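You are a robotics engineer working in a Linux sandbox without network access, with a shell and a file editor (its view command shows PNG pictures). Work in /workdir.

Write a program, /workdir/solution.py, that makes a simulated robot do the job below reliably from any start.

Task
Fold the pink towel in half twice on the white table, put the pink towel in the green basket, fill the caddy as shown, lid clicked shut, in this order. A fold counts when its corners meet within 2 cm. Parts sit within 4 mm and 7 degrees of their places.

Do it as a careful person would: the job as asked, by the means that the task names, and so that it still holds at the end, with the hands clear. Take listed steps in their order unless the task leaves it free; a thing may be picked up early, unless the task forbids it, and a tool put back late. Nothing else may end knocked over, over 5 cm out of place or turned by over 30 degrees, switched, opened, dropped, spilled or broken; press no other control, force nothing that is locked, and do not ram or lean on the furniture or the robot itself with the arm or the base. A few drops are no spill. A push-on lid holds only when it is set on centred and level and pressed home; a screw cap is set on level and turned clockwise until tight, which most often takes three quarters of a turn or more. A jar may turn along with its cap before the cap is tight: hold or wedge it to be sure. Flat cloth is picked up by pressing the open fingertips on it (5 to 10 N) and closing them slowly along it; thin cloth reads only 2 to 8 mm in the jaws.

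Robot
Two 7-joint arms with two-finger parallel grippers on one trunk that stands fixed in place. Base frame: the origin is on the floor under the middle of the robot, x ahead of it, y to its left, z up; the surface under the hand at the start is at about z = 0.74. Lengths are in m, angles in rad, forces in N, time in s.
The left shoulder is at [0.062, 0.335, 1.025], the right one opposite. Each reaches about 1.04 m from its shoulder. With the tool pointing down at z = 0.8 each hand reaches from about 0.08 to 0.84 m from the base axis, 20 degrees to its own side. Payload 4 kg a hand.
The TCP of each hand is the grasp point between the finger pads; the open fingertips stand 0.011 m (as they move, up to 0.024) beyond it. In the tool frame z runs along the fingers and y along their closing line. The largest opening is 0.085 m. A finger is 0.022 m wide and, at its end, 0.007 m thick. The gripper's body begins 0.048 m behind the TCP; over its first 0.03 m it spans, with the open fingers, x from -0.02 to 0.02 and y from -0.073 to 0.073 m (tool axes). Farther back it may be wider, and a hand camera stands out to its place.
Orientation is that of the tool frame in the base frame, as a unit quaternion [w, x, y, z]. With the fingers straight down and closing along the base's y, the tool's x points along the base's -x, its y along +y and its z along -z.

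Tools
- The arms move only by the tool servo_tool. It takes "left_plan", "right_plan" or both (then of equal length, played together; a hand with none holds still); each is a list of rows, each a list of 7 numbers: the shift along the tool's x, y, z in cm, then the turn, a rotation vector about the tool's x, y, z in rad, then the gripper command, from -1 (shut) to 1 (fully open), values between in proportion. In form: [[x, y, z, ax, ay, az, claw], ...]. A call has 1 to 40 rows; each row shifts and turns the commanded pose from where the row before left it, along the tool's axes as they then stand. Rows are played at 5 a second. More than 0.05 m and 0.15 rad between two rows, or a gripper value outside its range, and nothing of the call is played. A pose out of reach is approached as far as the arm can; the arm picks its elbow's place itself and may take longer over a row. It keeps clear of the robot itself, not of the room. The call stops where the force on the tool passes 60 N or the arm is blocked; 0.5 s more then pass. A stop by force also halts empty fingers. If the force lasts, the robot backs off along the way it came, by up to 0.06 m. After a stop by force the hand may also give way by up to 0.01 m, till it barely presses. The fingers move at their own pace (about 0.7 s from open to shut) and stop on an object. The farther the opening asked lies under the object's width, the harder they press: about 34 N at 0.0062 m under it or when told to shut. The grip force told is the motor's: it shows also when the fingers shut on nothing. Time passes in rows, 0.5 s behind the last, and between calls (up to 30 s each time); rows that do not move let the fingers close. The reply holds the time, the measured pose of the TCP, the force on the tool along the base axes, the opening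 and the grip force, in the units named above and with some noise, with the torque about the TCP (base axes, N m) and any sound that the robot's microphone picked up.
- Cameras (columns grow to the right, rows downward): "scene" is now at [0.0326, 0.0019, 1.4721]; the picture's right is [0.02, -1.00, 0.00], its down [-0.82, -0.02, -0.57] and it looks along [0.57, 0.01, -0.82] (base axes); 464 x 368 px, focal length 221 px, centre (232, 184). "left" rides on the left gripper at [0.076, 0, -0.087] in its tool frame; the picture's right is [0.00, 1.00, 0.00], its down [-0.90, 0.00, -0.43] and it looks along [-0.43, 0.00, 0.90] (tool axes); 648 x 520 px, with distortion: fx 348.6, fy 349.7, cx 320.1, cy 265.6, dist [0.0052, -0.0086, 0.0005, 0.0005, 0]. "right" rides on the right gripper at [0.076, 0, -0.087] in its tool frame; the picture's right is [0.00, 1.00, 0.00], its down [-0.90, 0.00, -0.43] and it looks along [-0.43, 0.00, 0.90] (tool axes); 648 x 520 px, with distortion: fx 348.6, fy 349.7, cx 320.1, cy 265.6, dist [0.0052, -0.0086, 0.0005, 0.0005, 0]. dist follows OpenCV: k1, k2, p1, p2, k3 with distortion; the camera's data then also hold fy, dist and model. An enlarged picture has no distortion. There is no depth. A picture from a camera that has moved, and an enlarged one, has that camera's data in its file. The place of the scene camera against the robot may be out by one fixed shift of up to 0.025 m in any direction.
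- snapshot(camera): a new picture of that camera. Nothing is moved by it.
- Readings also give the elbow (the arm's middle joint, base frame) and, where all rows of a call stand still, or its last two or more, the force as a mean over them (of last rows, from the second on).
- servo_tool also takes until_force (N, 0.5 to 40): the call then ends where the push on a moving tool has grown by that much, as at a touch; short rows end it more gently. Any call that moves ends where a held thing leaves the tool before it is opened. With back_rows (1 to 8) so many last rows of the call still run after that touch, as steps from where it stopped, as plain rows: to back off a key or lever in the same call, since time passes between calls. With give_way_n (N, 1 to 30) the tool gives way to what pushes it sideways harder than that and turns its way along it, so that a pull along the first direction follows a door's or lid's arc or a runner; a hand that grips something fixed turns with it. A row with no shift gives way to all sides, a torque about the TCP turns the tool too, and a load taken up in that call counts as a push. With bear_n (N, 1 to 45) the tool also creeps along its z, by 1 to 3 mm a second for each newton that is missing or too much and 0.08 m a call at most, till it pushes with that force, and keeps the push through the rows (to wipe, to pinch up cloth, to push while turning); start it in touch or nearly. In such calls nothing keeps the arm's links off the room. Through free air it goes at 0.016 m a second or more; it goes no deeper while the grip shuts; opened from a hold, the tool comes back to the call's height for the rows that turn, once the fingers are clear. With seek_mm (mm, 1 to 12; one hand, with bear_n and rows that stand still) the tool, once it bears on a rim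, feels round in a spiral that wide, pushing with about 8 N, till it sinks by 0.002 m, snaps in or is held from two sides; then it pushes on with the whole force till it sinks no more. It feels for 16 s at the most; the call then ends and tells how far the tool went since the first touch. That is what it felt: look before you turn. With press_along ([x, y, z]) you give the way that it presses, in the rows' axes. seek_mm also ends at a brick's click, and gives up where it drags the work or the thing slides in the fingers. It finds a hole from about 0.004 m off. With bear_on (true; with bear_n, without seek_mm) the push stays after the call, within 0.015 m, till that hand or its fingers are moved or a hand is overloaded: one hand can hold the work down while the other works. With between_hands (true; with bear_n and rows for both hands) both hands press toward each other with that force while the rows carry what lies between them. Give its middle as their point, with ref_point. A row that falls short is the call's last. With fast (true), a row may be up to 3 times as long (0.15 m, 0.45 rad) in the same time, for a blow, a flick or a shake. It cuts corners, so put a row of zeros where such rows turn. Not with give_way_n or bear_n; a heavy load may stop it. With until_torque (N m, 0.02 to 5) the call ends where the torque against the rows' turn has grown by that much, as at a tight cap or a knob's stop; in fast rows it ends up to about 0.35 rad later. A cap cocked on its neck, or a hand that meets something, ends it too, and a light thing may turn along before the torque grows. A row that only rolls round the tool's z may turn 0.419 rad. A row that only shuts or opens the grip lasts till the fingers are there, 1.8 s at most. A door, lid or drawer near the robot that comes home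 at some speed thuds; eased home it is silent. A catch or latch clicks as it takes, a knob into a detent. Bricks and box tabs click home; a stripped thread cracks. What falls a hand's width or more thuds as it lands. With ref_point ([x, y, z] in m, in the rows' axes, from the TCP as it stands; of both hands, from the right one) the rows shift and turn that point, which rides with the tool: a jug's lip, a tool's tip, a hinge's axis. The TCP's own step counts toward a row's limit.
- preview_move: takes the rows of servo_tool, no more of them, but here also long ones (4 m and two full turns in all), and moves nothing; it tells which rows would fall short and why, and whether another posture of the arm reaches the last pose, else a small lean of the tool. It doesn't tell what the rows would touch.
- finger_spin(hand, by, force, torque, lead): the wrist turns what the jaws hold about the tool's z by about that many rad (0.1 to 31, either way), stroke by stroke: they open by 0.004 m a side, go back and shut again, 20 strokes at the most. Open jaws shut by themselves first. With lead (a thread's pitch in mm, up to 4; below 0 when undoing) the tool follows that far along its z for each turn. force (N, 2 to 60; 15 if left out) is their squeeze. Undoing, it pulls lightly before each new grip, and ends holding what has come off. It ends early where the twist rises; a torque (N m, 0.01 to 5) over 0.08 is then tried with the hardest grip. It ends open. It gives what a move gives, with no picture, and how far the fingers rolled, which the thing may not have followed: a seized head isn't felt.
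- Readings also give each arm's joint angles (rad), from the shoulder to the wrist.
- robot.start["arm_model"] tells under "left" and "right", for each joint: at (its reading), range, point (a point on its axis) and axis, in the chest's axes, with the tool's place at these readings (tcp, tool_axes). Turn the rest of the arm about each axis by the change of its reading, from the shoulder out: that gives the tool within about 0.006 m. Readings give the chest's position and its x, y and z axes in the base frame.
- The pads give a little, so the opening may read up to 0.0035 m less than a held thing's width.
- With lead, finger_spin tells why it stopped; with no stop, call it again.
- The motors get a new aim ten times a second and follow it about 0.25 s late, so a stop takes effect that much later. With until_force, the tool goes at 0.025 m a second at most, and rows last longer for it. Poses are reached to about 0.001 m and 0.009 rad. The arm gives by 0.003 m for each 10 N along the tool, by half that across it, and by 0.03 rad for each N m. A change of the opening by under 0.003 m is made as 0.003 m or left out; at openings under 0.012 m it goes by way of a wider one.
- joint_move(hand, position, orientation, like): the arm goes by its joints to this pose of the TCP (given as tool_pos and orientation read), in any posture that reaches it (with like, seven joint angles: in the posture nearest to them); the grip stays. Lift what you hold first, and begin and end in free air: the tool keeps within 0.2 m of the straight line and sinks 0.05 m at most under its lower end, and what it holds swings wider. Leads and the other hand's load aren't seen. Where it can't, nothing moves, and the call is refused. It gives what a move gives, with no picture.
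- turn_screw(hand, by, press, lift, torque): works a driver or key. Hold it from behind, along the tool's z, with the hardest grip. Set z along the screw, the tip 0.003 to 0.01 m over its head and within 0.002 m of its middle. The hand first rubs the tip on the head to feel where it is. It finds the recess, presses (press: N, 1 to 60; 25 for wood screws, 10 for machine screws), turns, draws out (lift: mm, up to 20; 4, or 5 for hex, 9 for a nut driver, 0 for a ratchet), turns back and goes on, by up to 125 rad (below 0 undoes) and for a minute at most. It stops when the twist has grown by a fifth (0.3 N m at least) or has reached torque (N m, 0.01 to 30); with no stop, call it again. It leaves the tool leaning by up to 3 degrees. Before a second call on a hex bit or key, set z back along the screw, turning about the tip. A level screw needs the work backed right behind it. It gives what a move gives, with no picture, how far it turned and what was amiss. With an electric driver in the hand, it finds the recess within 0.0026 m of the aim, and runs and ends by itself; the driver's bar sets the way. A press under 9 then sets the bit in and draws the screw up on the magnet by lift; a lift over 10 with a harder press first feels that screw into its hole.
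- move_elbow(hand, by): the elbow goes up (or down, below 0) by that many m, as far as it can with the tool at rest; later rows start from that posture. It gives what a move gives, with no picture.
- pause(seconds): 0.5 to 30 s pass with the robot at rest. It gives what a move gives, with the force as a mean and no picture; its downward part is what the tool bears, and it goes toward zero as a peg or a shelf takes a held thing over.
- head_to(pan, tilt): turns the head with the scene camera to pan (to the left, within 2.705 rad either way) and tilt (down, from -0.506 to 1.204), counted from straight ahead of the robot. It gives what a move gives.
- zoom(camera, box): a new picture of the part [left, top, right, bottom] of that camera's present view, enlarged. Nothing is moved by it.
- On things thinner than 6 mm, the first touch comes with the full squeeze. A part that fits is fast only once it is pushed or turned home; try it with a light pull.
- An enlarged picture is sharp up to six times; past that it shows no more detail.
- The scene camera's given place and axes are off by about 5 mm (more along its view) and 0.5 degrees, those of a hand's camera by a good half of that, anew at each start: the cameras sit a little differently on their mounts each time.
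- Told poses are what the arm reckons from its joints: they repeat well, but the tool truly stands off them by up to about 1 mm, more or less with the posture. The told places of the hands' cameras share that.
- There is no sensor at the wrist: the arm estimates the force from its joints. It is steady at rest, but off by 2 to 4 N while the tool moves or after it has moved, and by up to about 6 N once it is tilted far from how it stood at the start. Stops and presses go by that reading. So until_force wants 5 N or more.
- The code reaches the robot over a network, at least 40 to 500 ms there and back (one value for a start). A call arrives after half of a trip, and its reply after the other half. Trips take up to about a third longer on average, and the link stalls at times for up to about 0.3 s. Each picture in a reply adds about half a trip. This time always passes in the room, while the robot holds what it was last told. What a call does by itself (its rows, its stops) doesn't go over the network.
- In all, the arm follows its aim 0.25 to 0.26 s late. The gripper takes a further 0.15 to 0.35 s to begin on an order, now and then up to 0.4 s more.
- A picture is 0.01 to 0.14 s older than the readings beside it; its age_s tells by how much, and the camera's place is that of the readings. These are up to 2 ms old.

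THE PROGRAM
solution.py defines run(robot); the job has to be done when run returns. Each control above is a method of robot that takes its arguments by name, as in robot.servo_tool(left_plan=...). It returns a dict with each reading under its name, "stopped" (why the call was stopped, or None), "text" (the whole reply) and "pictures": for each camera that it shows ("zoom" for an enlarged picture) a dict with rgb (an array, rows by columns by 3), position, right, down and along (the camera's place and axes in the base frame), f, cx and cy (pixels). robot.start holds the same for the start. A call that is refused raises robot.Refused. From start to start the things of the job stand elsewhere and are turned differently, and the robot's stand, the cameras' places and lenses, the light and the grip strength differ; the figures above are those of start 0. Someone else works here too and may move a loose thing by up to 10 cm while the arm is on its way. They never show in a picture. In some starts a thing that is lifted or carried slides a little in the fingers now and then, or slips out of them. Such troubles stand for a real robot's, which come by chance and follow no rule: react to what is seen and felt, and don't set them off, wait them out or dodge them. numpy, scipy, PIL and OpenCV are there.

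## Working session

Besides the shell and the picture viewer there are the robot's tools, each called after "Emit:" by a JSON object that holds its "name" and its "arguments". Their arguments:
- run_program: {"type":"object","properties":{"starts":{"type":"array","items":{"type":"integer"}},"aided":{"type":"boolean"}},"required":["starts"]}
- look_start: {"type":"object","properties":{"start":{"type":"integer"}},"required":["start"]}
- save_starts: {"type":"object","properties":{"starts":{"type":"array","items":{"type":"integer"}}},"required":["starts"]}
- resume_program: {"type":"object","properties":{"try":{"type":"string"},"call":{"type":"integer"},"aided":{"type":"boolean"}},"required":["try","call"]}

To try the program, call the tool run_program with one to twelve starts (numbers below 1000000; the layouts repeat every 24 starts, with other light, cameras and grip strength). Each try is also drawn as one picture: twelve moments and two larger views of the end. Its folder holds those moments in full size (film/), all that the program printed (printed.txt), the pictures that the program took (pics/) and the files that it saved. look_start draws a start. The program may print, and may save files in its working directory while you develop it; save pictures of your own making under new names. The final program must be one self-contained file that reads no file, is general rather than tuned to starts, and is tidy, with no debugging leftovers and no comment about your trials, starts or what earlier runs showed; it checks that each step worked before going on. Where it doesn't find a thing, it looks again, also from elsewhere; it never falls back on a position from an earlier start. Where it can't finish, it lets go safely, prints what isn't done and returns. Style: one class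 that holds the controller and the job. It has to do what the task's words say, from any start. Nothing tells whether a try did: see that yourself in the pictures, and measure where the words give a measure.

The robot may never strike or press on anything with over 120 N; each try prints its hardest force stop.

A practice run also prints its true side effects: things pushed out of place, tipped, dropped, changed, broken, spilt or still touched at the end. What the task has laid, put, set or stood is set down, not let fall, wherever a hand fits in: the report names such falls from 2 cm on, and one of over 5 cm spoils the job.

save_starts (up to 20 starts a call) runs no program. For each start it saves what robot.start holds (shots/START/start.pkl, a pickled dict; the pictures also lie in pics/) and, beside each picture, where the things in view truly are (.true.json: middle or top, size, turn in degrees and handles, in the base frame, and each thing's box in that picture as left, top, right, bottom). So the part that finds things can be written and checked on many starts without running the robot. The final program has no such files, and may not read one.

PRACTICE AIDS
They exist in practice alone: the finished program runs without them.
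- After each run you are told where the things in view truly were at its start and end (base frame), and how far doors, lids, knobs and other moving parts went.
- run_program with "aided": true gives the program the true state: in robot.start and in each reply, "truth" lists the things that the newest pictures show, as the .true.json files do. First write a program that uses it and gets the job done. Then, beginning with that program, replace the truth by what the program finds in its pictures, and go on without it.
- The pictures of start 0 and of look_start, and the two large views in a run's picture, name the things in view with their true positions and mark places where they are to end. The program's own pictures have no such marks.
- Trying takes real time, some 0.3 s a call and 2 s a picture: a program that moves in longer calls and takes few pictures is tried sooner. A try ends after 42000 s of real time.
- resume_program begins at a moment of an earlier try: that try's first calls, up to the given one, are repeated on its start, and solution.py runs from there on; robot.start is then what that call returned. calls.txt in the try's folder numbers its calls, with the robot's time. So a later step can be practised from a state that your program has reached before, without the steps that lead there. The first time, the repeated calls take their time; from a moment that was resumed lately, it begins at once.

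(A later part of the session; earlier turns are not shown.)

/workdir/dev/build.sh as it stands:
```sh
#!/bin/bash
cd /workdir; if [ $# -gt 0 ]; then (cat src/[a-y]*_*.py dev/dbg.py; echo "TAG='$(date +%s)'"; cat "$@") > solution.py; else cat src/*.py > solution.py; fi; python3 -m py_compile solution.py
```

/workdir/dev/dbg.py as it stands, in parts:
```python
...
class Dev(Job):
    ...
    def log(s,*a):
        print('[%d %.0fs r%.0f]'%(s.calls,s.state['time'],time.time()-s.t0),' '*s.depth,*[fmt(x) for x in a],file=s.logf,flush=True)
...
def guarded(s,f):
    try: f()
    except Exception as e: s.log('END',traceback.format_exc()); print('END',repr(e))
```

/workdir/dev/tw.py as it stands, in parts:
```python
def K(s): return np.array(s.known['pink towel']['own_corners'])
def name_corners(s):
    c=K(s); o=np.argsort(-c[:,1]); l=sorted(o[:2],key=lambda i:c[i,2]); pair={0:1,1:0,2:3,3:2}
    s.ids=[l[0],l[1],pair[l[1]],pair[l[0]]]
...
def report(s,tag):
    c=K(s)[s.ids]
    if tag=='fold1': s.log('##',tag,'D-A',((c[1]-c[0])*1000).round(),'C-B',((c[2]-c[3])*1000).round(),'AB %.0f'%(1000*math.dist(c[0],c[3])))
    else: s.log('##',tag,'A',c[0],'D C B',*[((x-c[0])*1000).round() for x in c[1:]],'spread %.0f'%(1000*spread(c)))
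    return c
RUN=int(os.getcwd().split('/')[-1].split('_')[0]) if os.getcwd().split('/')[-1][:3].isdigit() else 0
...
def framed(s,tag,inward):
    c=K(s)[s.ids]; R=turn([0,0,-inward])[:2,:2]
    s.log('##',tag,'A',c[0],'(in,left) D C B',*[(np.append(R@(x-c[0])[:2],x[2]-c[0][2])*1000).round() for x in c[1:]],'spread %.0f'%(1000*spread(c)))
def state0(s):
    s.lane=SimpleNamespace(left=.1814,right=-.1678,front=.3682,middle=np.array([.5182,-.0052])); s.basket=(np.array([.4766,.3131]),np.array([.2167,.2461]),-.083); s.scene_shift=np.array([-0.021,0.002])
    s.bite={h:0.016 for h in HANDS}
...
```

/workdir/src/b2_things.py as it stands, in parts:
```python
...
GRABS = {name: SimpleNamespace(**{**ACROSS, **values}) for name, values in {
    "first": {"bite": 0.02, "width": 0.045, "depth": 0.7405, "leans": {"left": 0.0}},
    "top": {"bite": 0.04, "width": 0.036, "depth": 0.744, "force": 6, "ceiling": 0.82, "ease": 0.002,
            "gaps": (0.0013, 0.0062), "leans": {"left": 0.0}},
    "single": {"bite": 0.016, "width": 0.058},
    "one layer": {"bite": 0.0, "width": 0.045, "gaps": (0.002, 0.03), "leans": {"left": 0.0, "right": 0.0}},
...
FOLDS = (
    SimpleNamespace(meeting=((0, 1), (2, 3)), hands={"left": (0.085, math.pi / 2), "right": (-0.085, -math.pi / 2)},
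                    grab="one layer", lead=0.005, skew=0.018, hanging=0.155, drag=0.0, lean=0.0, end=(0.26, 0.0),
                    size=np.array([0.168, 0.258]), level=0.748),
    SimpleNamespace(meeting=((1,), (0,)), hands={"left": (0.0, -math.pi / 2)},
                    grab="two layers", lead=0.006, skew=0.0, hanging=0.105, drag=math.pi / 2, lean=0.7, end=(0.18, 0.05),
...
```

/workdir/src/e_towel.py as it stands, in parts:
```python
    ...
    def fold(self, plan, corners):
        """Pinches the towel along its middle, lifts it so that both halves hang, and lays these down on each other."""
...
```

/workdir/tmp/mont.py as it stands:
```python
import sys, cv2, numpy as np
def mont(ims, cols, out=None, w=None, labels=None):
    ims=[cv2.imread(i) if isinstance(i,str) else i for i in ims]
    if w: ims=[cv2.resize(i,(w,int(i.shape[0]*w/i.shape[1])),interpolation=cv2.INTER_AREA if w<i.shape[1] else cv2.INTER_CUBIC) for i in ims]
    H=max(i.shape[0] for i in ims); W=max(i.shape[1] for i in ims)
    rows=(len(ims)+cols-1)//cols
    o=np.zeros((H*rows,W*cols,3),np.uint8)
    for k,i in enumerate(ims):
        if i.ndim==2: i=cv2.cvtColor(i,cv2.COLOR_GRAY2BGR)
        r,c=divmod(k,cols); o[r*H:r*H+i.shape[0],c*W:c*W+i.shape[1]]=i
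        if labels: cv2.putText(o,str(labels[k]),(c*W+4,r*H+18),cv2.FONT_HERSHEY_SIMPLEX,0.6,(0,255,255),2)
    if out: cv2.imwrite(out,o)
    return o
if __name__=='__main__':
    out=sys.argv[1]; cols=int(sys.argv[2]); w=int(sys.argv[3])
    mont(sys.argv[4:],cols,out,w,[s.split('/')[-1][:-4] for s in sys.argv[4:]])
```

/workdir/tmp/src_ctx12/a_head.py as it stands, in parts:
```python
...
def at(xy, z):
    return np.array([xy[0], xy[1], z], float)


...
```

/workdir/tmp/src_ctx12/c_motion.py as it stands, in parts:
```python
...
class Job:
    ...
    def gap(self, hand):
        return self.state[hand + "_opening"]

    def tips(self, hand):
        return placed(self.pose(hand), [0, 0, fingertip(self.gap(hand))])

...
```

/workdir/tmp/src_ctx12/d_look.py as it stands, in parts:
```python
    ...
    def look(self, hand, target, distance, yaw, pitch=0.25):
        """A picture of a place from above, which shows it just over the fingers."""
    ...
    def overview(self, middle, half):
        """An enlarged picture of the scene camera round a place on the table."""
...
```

```bash
cd /workdir; cut -c1-230 runs/060_start0/log.txt | grep -v TOWEL; cd runs/060_start0/my; python3 ../../../tmp/mont.py ../../../tmp/m.png 5 400 *.png
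```

```text
[2 294s r74]  carry (0.0041 0.0041) ([0.7171 0.1052 1.1] [0.718 -0.1156 1.099])
[4 300s r174]  carry (0.0041 0.0043) ([0.3722 0.1065 0.7685] [0.3744 -0.1173 0.7666])
[4 300s r174]  let_go right left
[15 336s r381]  rectangle ([0.3558 0.1215] [0.3429 -0.1236] [0.6735 -0.1384] [0.6747 0.1178]) sides [0.319 0.2455 0.3309 0.2562]
[15 336s r381]  ## flat [0.675 0.121 0.743] [0.349 0.131 0.743] [0.341 -0.111 0.744] [0.674 -0.138 0.751]
[15 336s r381]  ## rect seen-true [-0 -3] [7 -10] [2 -13] [-0 -0] sides [319 245 331 256]
[22 366s r536]   gather (0.0041 0.0055) ([0.5087 0.0787 0.7432] [0.5075 -0.0895 0.743])
[22 366s r536]  take_corners gaps (0.0041 0.0055) bite (0 0) shift [-0.021 0.002]
[23 370s r593]  carry (0.0041 0.0055) ([0.3974 0.0796 0.92] [0.3989 -0.0911 0.9215])
[25 376s r679]  carry (0.0041 0.0055) ([0.6277 0.0788 0.7547] [0.6282 -0.0887 0.7543])
[35 403s r765]  rectangle ([0.4778 0.1243] [0.4774 -0.1323] [0.6458 -0.1318] [0.6432 0.119]) sides [0.1655 0.2566 0.1684 0.2508]
[35 403s r765]  ## fold1 D-A [-8 4 5] C-B [-7 10 9] AB 258
[35 403s r765]  ## rect seen-true [-8 2] [-0 -2] [-2 -6] [-9 4] sides [165 257 168 251]
[41 421s r874]   gather (0.0091) ([0.56 -0.0105 0.7456])
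[41 421s r874]  take_corners gaps (0.0091) bite (0) shift [-0.021 0.002]
[42 424s r910]  carry (0.0084) ([0.5465 -0.1092 0.8643])
[45 432s r997]  carry (0.0079) ([0.5478 0.0448 0.755])
[55 455s r1084]  rectangle ([0.4608 0.0555] [0.47 -0.0855] [0.6437 -0.0475] [0.6237 0.0785]) sides [0.1645 0.1413 0.1778 0.1276]
[55 455s r1084]  ## fold2 A [0.489 -0.073 0.747] (in,left) D C B [7 25 -5] [-17 17 22] [2 -8 4] spread 33
[55 455s r1084]  ## rect seen-true [-19 -13] [-26 -38] [-2 -30] [-21 -5] sides [164 141 178 128]
[58 462s r1101]  find_basket ([0.4764 0.3131] [0.2172 0.2461] -0.08314) (0.477 0.311 0.76)
[61 467s r1119]  check_corners <tip=[0.4733 -0.0855] inward=[0.6077 0.7942]>
[68 478s r1149]  put_in_basket <tip=[0.4733 -0.0855] inward=[0.6077 0.7942]>
[72 490s r1186]    > servo_tool stopped in row 7 (left hand): the force on the tool changed by as much as was asked; the commanded pose now li
[75 499s r1321]    gather (0.0139) ([0.5035 -0.0473 0.7494])
[75 499s r1321]    let_go left
[80 514s r1467]    > servo_tool stopped in row 8 (left hand): the force on the tool changed by as much as was asked; the commanded pose now li
[83 522s r1623]    gather (0.0168) ([0.5048 -0.0431 0.7466])
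[83 522s r1623]   take_corners gaps (0.0168) bite (0.054) shift [-0.021 0.002]
[84 530s r1811]   carry (0.0163) ([0.4393 0.2915 0.7502])
[84 530s r1811]   let_go left
[91 552s r2072]  check_corners <tip=[0.3942 0.2536] inward=[0.7294 0.684]>
[91 552s r2072]  ## basket A [0.412 0.262 0.753] (in,left) D C B [7 5 -6] [-16 17 9] [0 -7 3] spread 28
```

View /workdir/tmp/m.png

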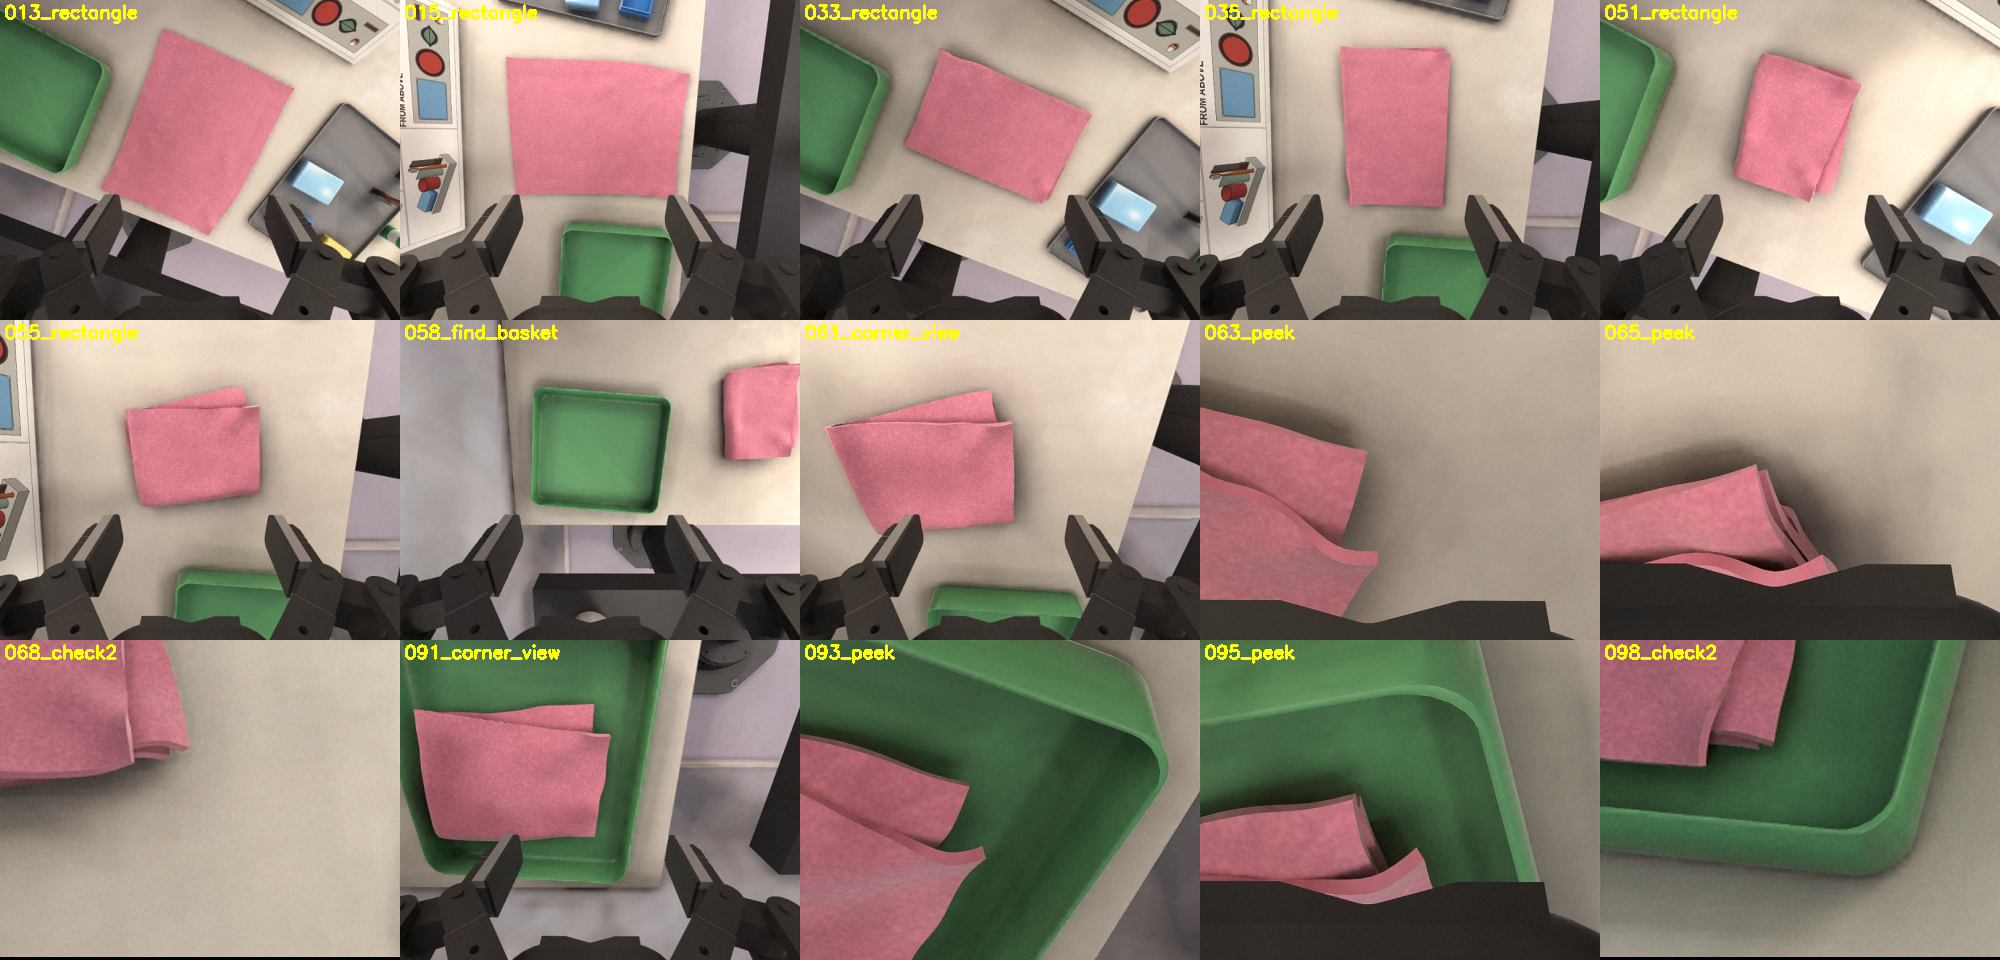

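```bash
cd /workdir; sed -n 150,156p runs/060_start0/calls.txt | cut -c1-150; grep -E "gather|##" runs/055_start9/log.txt runs/057_start0/log.txt | cut -c1-200 | head -20
cat > dev/t2.py <<'E'
VARS=[(0.125,0.06,0.7),(0.125,0.045,0.7),(0.145,0.06,0.4),(0.085,0.078,0.7)]
def run(robot):
    s=Dev(robot); state0(s)
    def go():
        d,w,lean=VARS[(RUN-61)%len(VARS)]; s.log('## var',d,w,lean)
        s.overview(s.lane.middle,0.2); name_corners(s); report(s,'fold1')
        corners=np.array([[0.4778,0.1243],[0.4774,-0.1323],[0.6458,-0.1318],[0.6432,0.119]])+[0.085-d,0]
        GRABS['two layers'].width=w; GRABS['two layers'].gaps=(0.002,0.03); plan=FOLDS[1]; plan.lean=lean; plan.end=(0.18+0.085-d,0.05)
        carry=s.carry; n=[0]
        def shot(tag):
            s.overview(s.tips('left')[:2],0.2); c=K(s)[s.ids]-s.tips('left'); s.log('##',tag,'gap',s.gap('left'),'ADCB',*[(x*1000).round() for x in c])
        def carry2(*a):
            shot(('pinched','hang')[n[0]]); carry(*a); n[0]+=1
            if n[0]==2: shot('down')
        s.carry=carry2
        def rect(middle,size,z):
            s.look('left',at(middle,z),0.3,-1.2); framed(s,'fold2',0.0)
        s.rectangle=rect
        s.fold(plan,corners)
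    guarded(s,go)
E
dev/build.sh dev/tw.py dev/t2.py && python3 tmp/names.py
```

```text
150 393.8 s servo_tool
151 394.8 s servo_tool
152 395.1 s snapshot
153 403.2 s joint_move
154 403.5 s snapshot
155 409.8 s joint_move
156 411.4 s servo_tool
runs/055_start9/log.txt:[2 225s r3]  ## fold1 D-A [0 -6 8] C-B [-7 9 12] AB 259
runs/055_start9/log.txt:[8 239s r106]   gather (0.0095) ([0.5495 0.0208 0.7463])
runs/055_start9/log.txt:[9 239s r112]  ## pinched [-94 95 -3] [-94 89 5] [-80 -98 13] [-77 -108 -3]
runs/055_start9/log.txt:[11 241s r132]  ## low [-94 72 -48] [-96 68 -43] [-87 -80 -44] [-78 -89 -48]
runs/055_start9/log.txt:[13 243s r160]  ## hang [-85 6 -102] [-84 19 -94] [-88 -30 -85] [-80 -3 -104]
runs/055_start9/log.txt:[15 246s r195]  ## half [-85 -59 -68] [-81 -35 -68] [-86 -70 -61] [-79 -74 -68]
runs/055_start9/log.txt:[18 250s r244]  ## down [-87 -98 -12] [-83 -74 -12] [-80 -102 9] [-78 -109 -9]
runs/055_start9/log.txt:[23 259s r303]  ## fold2 A [0.455 0.003 0.743] D C B [4 24 0] [6 -5 19] [8 -11 3] spread 35
runs/057_start0/log.txt:[7 305s r48]  ## flat [0.651 -0.081 0.749] [0.683 0.169 0.756] [0.421 0.125 0.743] [0.448 -0.132 0.743]
runs/057_start0/log.txt:[14 332s r127]   gather (0.006 0.0041) ([0.589 0.0966 0.7435] [0.6072 -0.0709 0.7426])
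runs/057_start0/log.txt:[15 332s r130]  ## pinched [-151 29 -0] [84 66 13] [43 -179 6] [-121 -228 -0]
runs/057_start0/log.txt:[17 336s r166]  ## hang [-7 41 -154] [5 46 -154] [38 -202 -147] [31 -205 -148]
runs/057_start0/log.txt:[19 341s r223]  ## half [-82 42 -100] [-42 47 -100] [-41 -206 -100] [-83 -215 -100]
runs/057_start0/log.txt:[21 344s r273]  ## down [-149 42 -12] [-111 47 -12] [-103 -207 -12] [-145 -217 -12]
runs/057_start0/log.txt:[28 368s r371]  ## fold1 D-A [-38 -5 0] C-B [-41 -10 0] AB 254
runs/057_start0/log.txt:[34 383s r482]   gather (0.012) ([0.5424 -0.0107 0.746])
runs/057_start0/log.txt:[42 400s r621]  ## fold2 A [0.47 -0.074 0.743] D C B [-36 26 0] [-39 -8 21] [-23 -11 20] spread 44
runs/057_start0/log.txt:[49 418s r804]   gather (0.0187) ([0.5309 -0.0117 0.7551])
runs/057_start0/log.txt:[50 418s r810]  ## pinched [-61 -65 -12] [-76 -62 -6] [-83 -63 19] [-68 -61 20]
runs/057_start0/log.txt:[52 421s r866]  ## hang [-69 -47 -71] [-75 -36 -66] [-78 -59 -22] [-63 -56 -27]
undefined set()
unknown attrs set()
unused {'TAG', 'watch_folds', 'state9', 'on_plane'} {'snap', 'work'}
```

Emit:
{"name": "resume_program", "arguments": {"try": "060_start0", "call": 154, "aided": true}}

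```text
start 0: the program ran to its end; ended at 447 s after 21 calls; force stops 0; side effects: towel basket was pushed out of place; picture: runs/061_start0/film.png
truly, at the start (base frame, m): pink towel middle [0.487, -0.048, 0.757], its own corners [[0.515, -0.036, 0.743], [0.418, 0.044, 0.744], [0.443, -0.177, 0.743], [0.621, -0.115, 0.744]], 42% lying open; white table top [0.73, -0.31, 0.74], turned -90.0 degrees; green basket top [0.473, 0.22, 0.744], turned -94.0 degrees; wash caddy middle [0.661, -0.01, 0.758], turned -83.0 degrees; blue soap dish middle [0.439, -0.246, 0.754], turned -102.0 degrees; yellow soap middle [0.416, -0.356, 0.757], turned -102.0 degrees; red tooth mug middle [0.657, -0.263, 0.788], turned 134.0 degrees; toothpaste tube middle [0.496, -0.453, 0.802], turned -17.0 degrees; wooden comb middle [0.559, -0.389, 0.819], turned -102.0 degrees; orange toothbrush middle [0.61, -0.415, 0.833], turned -102.0 degrees; soap dish lid middle [0.532, -0.256, 0.755], turned -96.0 degrees; grey toiletries tray middle [0.521, -0.319, 0.762], turned -102.0 degrees; green basket middle [0.473, 0.22, 0.76], turned -94.0 degrees; wash caddy leaflet middle [0.867, -0.018, 0.873], turned -95.0 degrees
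truly, at the end (base frame, m): pink towel middle [0.538, -0.006, 0.755], its own corners [[0.456, -0.048, 0.765], [0.451, -0.047, 0.743], [0.458, -0.062, 0.747], [0.465, -0.07, 0.751]], 26% lying open; white table top [0.73, -0.31, 0.74], turned -90.0 degrees; green basket top [0.477, 0.311, 0.744], turned -94.0 degrees; wash caddy middle [0.435, -0.66, 0.758], turned -90.0 degrees; blue soap dish middle [0.439, -0.246, 0.754], turned -102.0 degrees; yellow soap middle [0.416, -0.356, 0.757], turned -102.0 degrees; red tooth mug middle [0.585, -0.58, 0.784], turned 45.0 degrees; toothpaste tube middle [0.496, -0.453, 0.802], turned -17.0 degrees; wooden comb middle [0.558, -0.388, 0.819], turned -102.0 degrees; orange toothbrush middle [0.61, -0.415, 0.833], turned -102.0 degrees; soap dish lid middle [0.532, -0.256, 0.755], turned -96.0 degrees; green basket middle [0.477, 0.311, 0.76], turned -94.0 degrees; grey toiletries tray middle [0.521, -0.319, 0.762], turned -102.0 degrees; wash caddy leaflet middle [0.867, -0.018, 0.873], turned -95.0 degrees
```

Emit:
{"name": "resume_program", "arguments": {"try": "060_start0", "call": 154, "aided": true}}

```text
start 0: the program ran to its end; ended at 445 s after 21 calls; force stops 0; side effects: towel basket was pushed out of place; picture: runs/062_start0/film.png
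truly, at the start (base frame, m): pink towel middle [0.487, -0.048, 0.757], its own corners [[0.515, -0.036, 0.743], [0.418, 0.044, 0.744], [0.443, -0.177, 0.743], [0.621, -0.115, 0.744]], 42% lying open; white table top [0.73, -0.31, 0.74], turned -90.0 degrees; green basket top [0.473, 0.22, 0.744], turned -94.0 degrees; wash caddy middle [0.661, -0.01, 0.758], turned -83.0 degrees; blue soap dish middle [0.439, -0.246, 0.754], turned -102.0 degrees; yellow soap middle [0.416, -0.356, 0.757], turned -102.0 degrees; red tooth mug middle [0.657, -0.263, 0.788], turned 134.0 degrees; toothpaste tube middle [0.496, -0.453, 0.802], turned -17.0 degrees; wooden comb middle [0.559, -0.389, 0.819], turned -102.0 degrees; orange toothbrush middle [0.61, -0.415, 0.833], turned -102.0 degrees; soap dish lid middle [0.532, -0.256, 0.755], turned -96.0 degrees; grey toiletries tray middle [0.521, -0.319, 0.762], turned -102.0 degrees; green basket middle [0.473, 0.22, 0.76], turned -94.0 degrees; wash caddy leaflet middle [0.867, -0.018, 0.873], turned -95.0 degrees
truly, at the end (base frame, m): pink towel middle [0.538, -0.008, 0.754], its own corners [[0.446, -0.046, 0.763], [0.454, -0.051, 0.743], [0.46, -0.069, 0.745], [0.466, -0.073, 0.751]], 27% lying open; white table top [0.73, -0.31, 0.74], turned -90.0 degrees; green basket top [0.477, 0.311, 0.744], turned -94.0 degrees; wash caddy middle [0.435, -0.66, 0.758], turned -90.0 degrees; blue soap dish middle [0.439, -0.246, 0.754], turned -102.0 degrees; yellow soap middle [0.416, -0.356, 0.757], turned -102.0 degrees; red tooth mug middle [0.585, -0.58, 0.784], turned 45.0 degrees; toothpaste tube middle [0.496, -0.453, 0.802], turned -17.0 degrees; wooden comb middle [0.558, -0.388, 0.819], turned -102.0 degrees; orange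 toothbrush middle [0.61, -0.415, 0.833], turned -102.0 degrees; soap dish lid middle [0.532, -0.256, 0.755], turned -96.0 degrees; green basket middle [0.477, 0.311, 0.76], turned -94.0 degrees; grey toiletries tray middle [0.521, -0.319, 0.762], turned -102.0 degrees; wash caddy leaflet middle [0.867, -0.018, 0.873], turned -95.0 degrees
```

Emit:
{"name": "resume_program", "arguments": {"try": "060_start0", "call": 154, "aided": true}}

```text
start 0: the program ran to its end; ended at 445 s after 20 calls; force stops 0; side effects: towel basket was pushed out of place; picture: runs/063_start0/film.png
truly, at the start (base frame, m): pink towel middle [0.487, -0.048, 0.757], its own corners [[0.515, -0.036, 0.743], [0.418, 0.044, 0.744], [0.443, -0.177, 0.743], [0.621, -0.115, 0.744]], 42% lying open; white table top [0.73, -0.31, 0.74], turned -90.0 degrees; green basket top [0.473, 0.22, 0.744], turned -94.0 degrees; wash caddy middle [0.661, -0.01, 0.758], turned -83.0 degrees; blue soap dish middle [0.439, -0.246, 0.754], turned -102.0 degrees; yellow soap middle [0.416, -0.356, 0.757], turned -102.0 degrees; red tooth mug middle [0.657, -0.263, 0.788], turned 134.0 degrees; toothpaste tube middle [0.496, -0.453, 0.802], turned -17.0 degrees; wooden comb middle [0.559, -0.389, 0.819], turned -102.0 degrees; orange toothbrush middle [0.61, -0.415, 0.833], turned -102.0 degrees; soap dish lid middle [0.532, -0.256, 0.755], turned -96.0 degrees; grey toiletries tray middle [0.521, -0.319, 0.762], turned -102.0 degrees; green basket middle [0.473, 0.22, 0.76], turned -94.0 degrees; wash caddy leaflet middle [0.867, -0.018, 0.873], turned -95.0 degrees
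truly, at the end (base frame, m): pink towel middle [0.524, -0.015, 0.756], its own corners [[0.432, -0.039, 0.764], [0.439, -0.048, 0.743], [0.436, -0.057, 0.748], [0.443, -0.064, 0.752]], 25% lying open; white table top [0.73, -0.31, 0.74], turned -90.0 degrees; green basket top [0.477, 0.311, 0.744], turned -94.0 degrees; wash caddy middle [0.435, -0.66, 0.758], turned -90.0 degrees; blue soap dish middle [0.439, -0.246, 0.754], turned -102.0 degrees; yellow soap middle [0.416, -0.356, 0.757], turned -102.0 degrees; red tooth mug middle [0.585, -0.58, 0.784], turned 45.0 degrees; toothpaste tube middle [0.496, -0.453, 0.802], turned -17.0 degrees; wooden comb middle [0.558, -0.388, 0.819], turned -102.0 degrees; orange toothbrush middle [0.61, -0.415, 0.833], turned -102.0 degrees; soap dish lid middle [0.532, -0.256, 0.755], turned -96.0 degrees; green basket middle [0.477, 0.311, 0.76], turned -94.0 degrees; grey toiletries tray middle [0.521, -0.319, 0.762], turned -102.0 degrees; wash caddy leaflet middle [0.867, -0.018, 0.873], turned -95.0 degrees
```

```bash
cd /workdir; for r in 061 062 063; do grep -E '##|!!|END' runs/${r}_start0/log.txt | cut -c1-200; done; python3 tmp/mont.py tmp/m.png 5 400 runs/06[123]_start0/my/*.png
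```

```text
[1 404s r2]  ## var 0.125 0.06 0.7
[2 404s r4]  ## fold1 D-A [-8 4 5] C-B [-7 10 9] AB 258
[9 423s r173]  ## pinched gap 0.0113 ADCB [-46 105 -4] [-54 108 1] [-51 -90 8] [-45 -104 -4]
[12 429s r280]  ## hang gap 0.0113 ADCB [-46 18 -113] [-50 42 -104] [-54 -7 -87] [-41 8 -114]
[15 435s r383]  ## down gap 0.0096 ADCB [-50 -106 -8] [-57 -91 -12] [-52 -92 10] [-43 -113 -4]
[21 446s r447]  ## fold2 A [0.458 -0.062 0.747] (in,left) D C B [-7 15 -4] [-2 14 18] [7 -8 4] spread 27
[1 404s r2]  ## var 0.125 0.045 0.7
[2 404s r4]  ## fold1 D-A [-8 4 5] C-B [-7 10 9] AB 258
[9 421s r125]  ## pinched gap 0.0096 ADCB [-46 108 -5] [-54 111 -0] [-52 -94 6] [-45 -106 -5]
[12 427s r212]  ## hang gap 0.0084 ADCB [-42 -5 -117] [-43 6 -114] [-62 -25 -87] [-38 -12 -117]
[15 434s r319]  ## down gap 0.0084 ADCB [-50 -113 -10] [-55 -94 -13] [-63 -87 9] [-44 -117 -5]
[21 444s r384]  ## fold2 A [0.46 -0.069 0.745] (in,left) D C B [-6 18 -2] [-14 23 18] [6 -4 6] spread 34
[1 404s r2]  ## var 0.145 0.06 0.4
[2 404s r4]  ## fold1 D-A [-8 4 5] C-B [-7 10 9] AB 258
[9 423s r154]  ## pinched gap 0.0115 ADCB [-32 104 -4] [-40 107 1] [-33 -90 7] [-27 -104 -4]
[12 429s r225]  ## hang gap 0.0115 ADCB [-43 -0 -107] [-40 10 -106] [-48 -13 -82] [-37 -11 -108]
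[14 433s r284]  ## down gap 0.0115 ADCB [-52 -98 -7] [-48 -90 -12] [-55 -80 11] [-44 -105 -3]
[20 444s r340]  ## fold2 A [0.436 -0.057 0.748] (in,left) D C B [3 9 -5] [-4 18 16] [7 -7 4] spread 27
```

View /workdir/tmp/m.png

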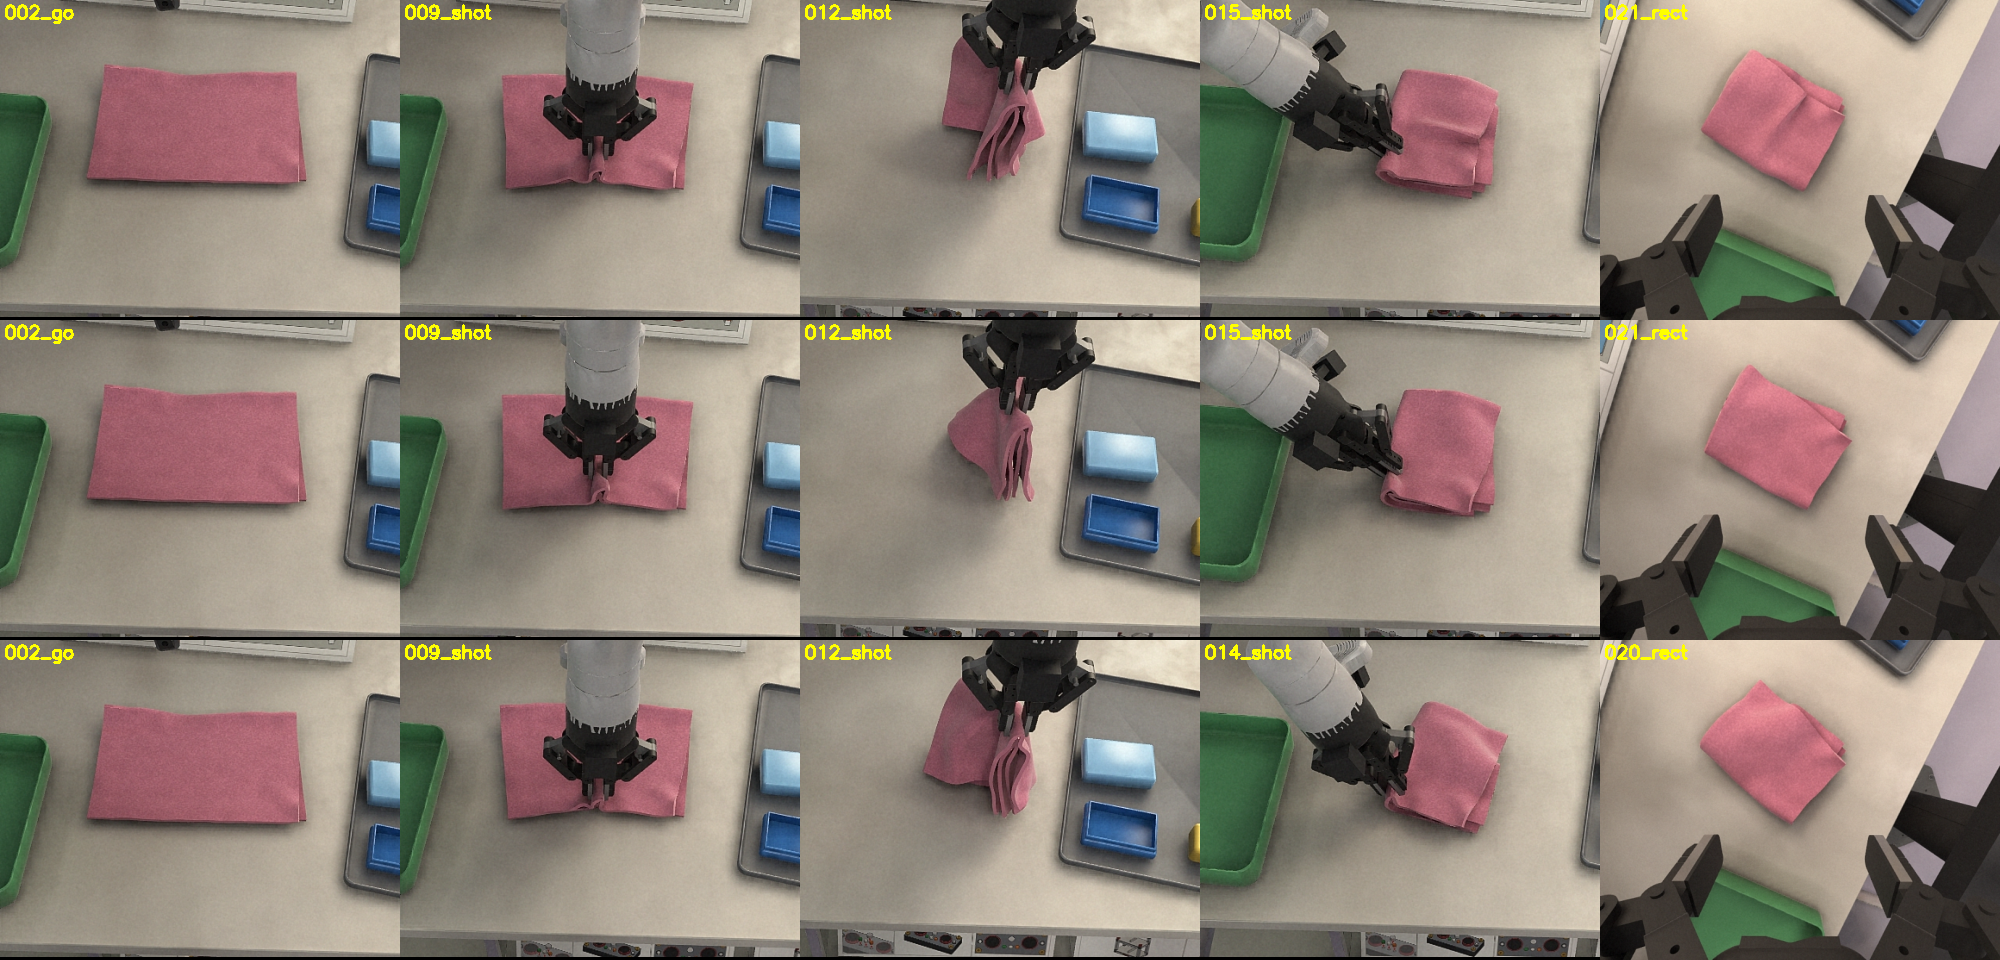

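```bash
cd /workdir; python3 - <<'E'
t=open('dev/t2.py').read()
t=t.replace("VARS=[(0.125,0.06,0.7),(0.125,0.045,0.7),(0.145,0.06,0.4),(0.085,0.078,0.7)]","VARS=[(0.14,0.083,0.5),(0.11,0.083,0.5)]").replace("RUN-61","RUN-64").replace("shot(('pinched','hang')[n[0]]); carry(*a)","n[0] or shot('pinched'); carry(*a)").replace("plan.lean=lean;","plan.lean=lean; plan.lead=0.009;")
open('dev/t2.py','w').write(t)
E
dev/build.sh dev/tw.py dev/t2.py && python3 tmp/names.py
```

```text
undefined set()
unknown attrs set()
unused {'on_plane', 'watch_folds', 'state9', 'TAG'} {'work', 'snap'}
```

Emit:
{"name": "resume_program", "arguments": {"try": "060_start0", "call": 154, "aided": true}}

```text
start 0: the program ran to its end; ended at 447 s after 21 calls; force stops 0; side effects: towel basket was pushed out of place; picture: runs/064_start0/film.png
truly, at the start (base frame, m): pink towel middle [0.487, -0.048, 0.757], its own corners [[0.515, -0.036, 0.743], [0.418, 0.044, 0.744], [0.443, -0.177, 0.743], [0.621, -0.115, 0.744]], 42% lying open; white table top [0.73, -0.31, 0.74], turned -90.0 degrees; green basket top [0.473, 0.22, 0.744], turned -94.0 degrees; wash caddy middle [0.661, -0.01, 0.758], turned -83.0 degrees; blue soap dish middle [0.439, -0.246, 0.754], turned -102.0 degrees; yellow soap middle [0.416, -0.356, 0.757], turned -102.0 degrees; red tooth mug middle [0.657, -0.263, 0.788], turned 134.0 degrees; toothpaste tube middle [0.496, -0.453, 0.802], turned -17.0 degrees; wooden comb middle [0.559, -0.389, 0.819], turned -102.0 degrees; orange toothbrush middle [0.61, -0.415, 0.833], turned -102.0 degrees; soap dish lid middle [0.532, -0.256, 0.755], turned -96.0 degrees; grey toiletries tray middle [0.521, -0.319, 0.762], turned -102.0 degrees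; green basket middle [0.473, 0.22, 0.76], turned -94.0 degrees; wash caddy leaflet middle [0.867, -0.018, 0.873], turned -95.0 degrees
truly, at the end (base frame, m): pink towel middle [0.535, 0.003, 0.755], its own corners [[0.453, -0.035, 0.764], [0.444, -0.029, 0.744], [0.452, -0.048, 0.746], [0.46, -0.054, 0.75]], 27% lying open; white table top [0.73, -0.31, 0.74], turned -90.0 degrees; green basket top [0.477, 0.311, 0.744], turned -94.0 degrees; wash caddy middle [0.435, -0.66, 0.758], turned -90.0 degrees; blue soap dish middle [0.439, -0.246, 0.754], turned -102.0 degrees; yellow soap middle [0.416, -0.356, 0.757], turned -102.0 degrees; red tooth mug middle [0.585, -0.58, 0.784], turned 45.0 degrees; toothpaste tube middle [0.496, -0.453, 0.802], turned -17.0 degrees; wooden comb middle [0.558, -0.388, 0.819], turned -102.0 degrees; orange toothbrush middle [0.61, -0.415, 0.833], turned -102.0 degrees; soap dish lid middle [0.532, -0.256, 0.755], turned -96.0 degrees; green basket middle [0.477, 0.311, 0.76], turned -94.0 degrees; grey toiletries tray middle [0.521, -0.319, 0.762], turned -102.0 degrees; wash caddy leaflet middle [0.867, -0.018, 0.873], turned -95.0 degrees
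```

Emit:
{"name": "resume_program", "arguments": {"try": "060_start0", "call": 154, "aided": true}}

```text
start 0: the program ran to its end; ended at 448 s after 21 calls; force stops 0; side effects: towel basket was pushed out of place; picture: runs/065_start0/film.png
truly, at the start (base frame, m): pink towel middle [0.487, -0.048, 0.757], its own corners [[0.515, -0.036, 0.743], [0.418, 0.044, 0.744], [0.443, -0.177, 0.743], [0.621, -0.115, 0.744]], 42% lying open; white table top [0.73, -0.31, 0.74], turned -90.0 degrees; green basket top [0.473, 0.22, 0.744], turned -94.0 degrees; wash caddy middle [0.661, -0.01, 0.758], turned -83.0 degrees; blue soap dish middle [0.439, -0.246, 0.754], turned -102.0 degrees; yellow soap middle [0.416, -0.356, 0.757], turned -102.0 degrees; red tooth mug middle [0.657, -0.263, 0.788], turned 134.0 degrees; toothpaste tube middle [0.496, -0.453, 0.802], turned -17.0 degrees; wooden comb middle [0.559, -0.389, 0.819], turned -102.0 degrees; orange toothbrush middle [0.61, -0.415, 0.833], turned -102.0 degrees; soap dish lid middle [0.532, -0.256, 0.755], turned -96.0 degrees; grey toiletries tray middle [0.521, -0.319, 0.762], turned -102.0 degrees; green basket middle [0.473, 0.22, 0.76], turned -94.0 degrees; wash caddy leaflet middle [0.867, -0.018, 0.873], turned -95.0 degrees
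truly, at the end (base frame, m): pink towel middle [0.54, 0.015, 0.756], its own corners [[0.465, -0.037, 0.76], [0.455, -0.02, 0.743], [0.463, -0.046, 0.745], [0.485, -0.054, 0.748]], 26% lying open; white table top [0.73, -0.31, 0.74], turned -90.0 degrees; green basket top [0.477, 0.311, 0.744], turned -94.0 degrees; wash caddy middle [0.435, -0.66, 0.758], turned -90.0 degrees; blue soap dish middle [0.439, -0.246, 0.754], turned -102.0 degrees; yellow soap middle [0.416, -0.356, 0.757], turned -102.0 degrees; red tooth mug middle [0.585, -0.58, 0.784], turned 45.0 degrees; toothpaste tube middle [0.496, -0.453, 0.802], turned -17.0 degrees; wooden comb middle [0.558, -0.388, 0.819], turned -102.0 degrees; orange toothbrush middle [0.61, -0.415, 0.833], turned -102.0 degrees; soap dish lid middle [0.532, -0.256, 0.755], turned -96.0 degrees; green basket middle [0.477, 0.311, 0.76], turned -94.0 degrees; grey toiletries tray middle [0.521, -0.319, 0.762], turned -102.0 degrees; wash caddy leaflet middle [0.867, -0.018, 0.873], turned -95.0 degrees
```

```bash
cd /workdir; for r in 064 065; do grep -E '##|!!|END' runs/${r}_start0/log.txt | cut -c1-200; done; python3 tmp/mont.py tmp/m.png 4 480 runs/06[45]_start0/my/*.png
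```

```text
[1 404s r2]  ## var 0.14 0.083 0.5
[2 404s r4]  ## fold1 D-A [-8 4 5] C-B [-7 10 9] AB 258
[10 425s r165]  ## pinched gap 0.0115 ADCB [-36 90 -4] [-44 92 1] [-40 -71 8] [-35 -83 -4]
[15 436s r324]  ## down gap 0.0108 ADCB [-41 -90 -10] [-48 -72 -13] [-40 -77 9] [-34 -96 -6]
[21 446s r376]  ## fold2 A [0.452 -0.048 0.746] (in,left) D C B [-8 19 -2] [1 13 18] [8 -6 4] spread 30
[1 404s r2]  ## var 0.11 0.083 0.5
[2 404s r4]  ## fold1 D-A [-8 4 5] C-B [-7 10 9] AB 258
[10 424s r157]  ## pinched gap 0.0125 ADCB [-54 97 -4] [-61 101 1] [-57 -80 8] [-48 -91 -4]
[15 435s r315]  ## down gap 0.0115 ADCB [-59 -91 -11] [-67 -65 -14] [-56 -81 3] [-35 -97 -8]
[21 447s r390]  ## fold2 A [0.463 -0.046 0.745] (in,left) D C B [-8 26 -2] [2 9 15] [22 -8 3] spread 45
```

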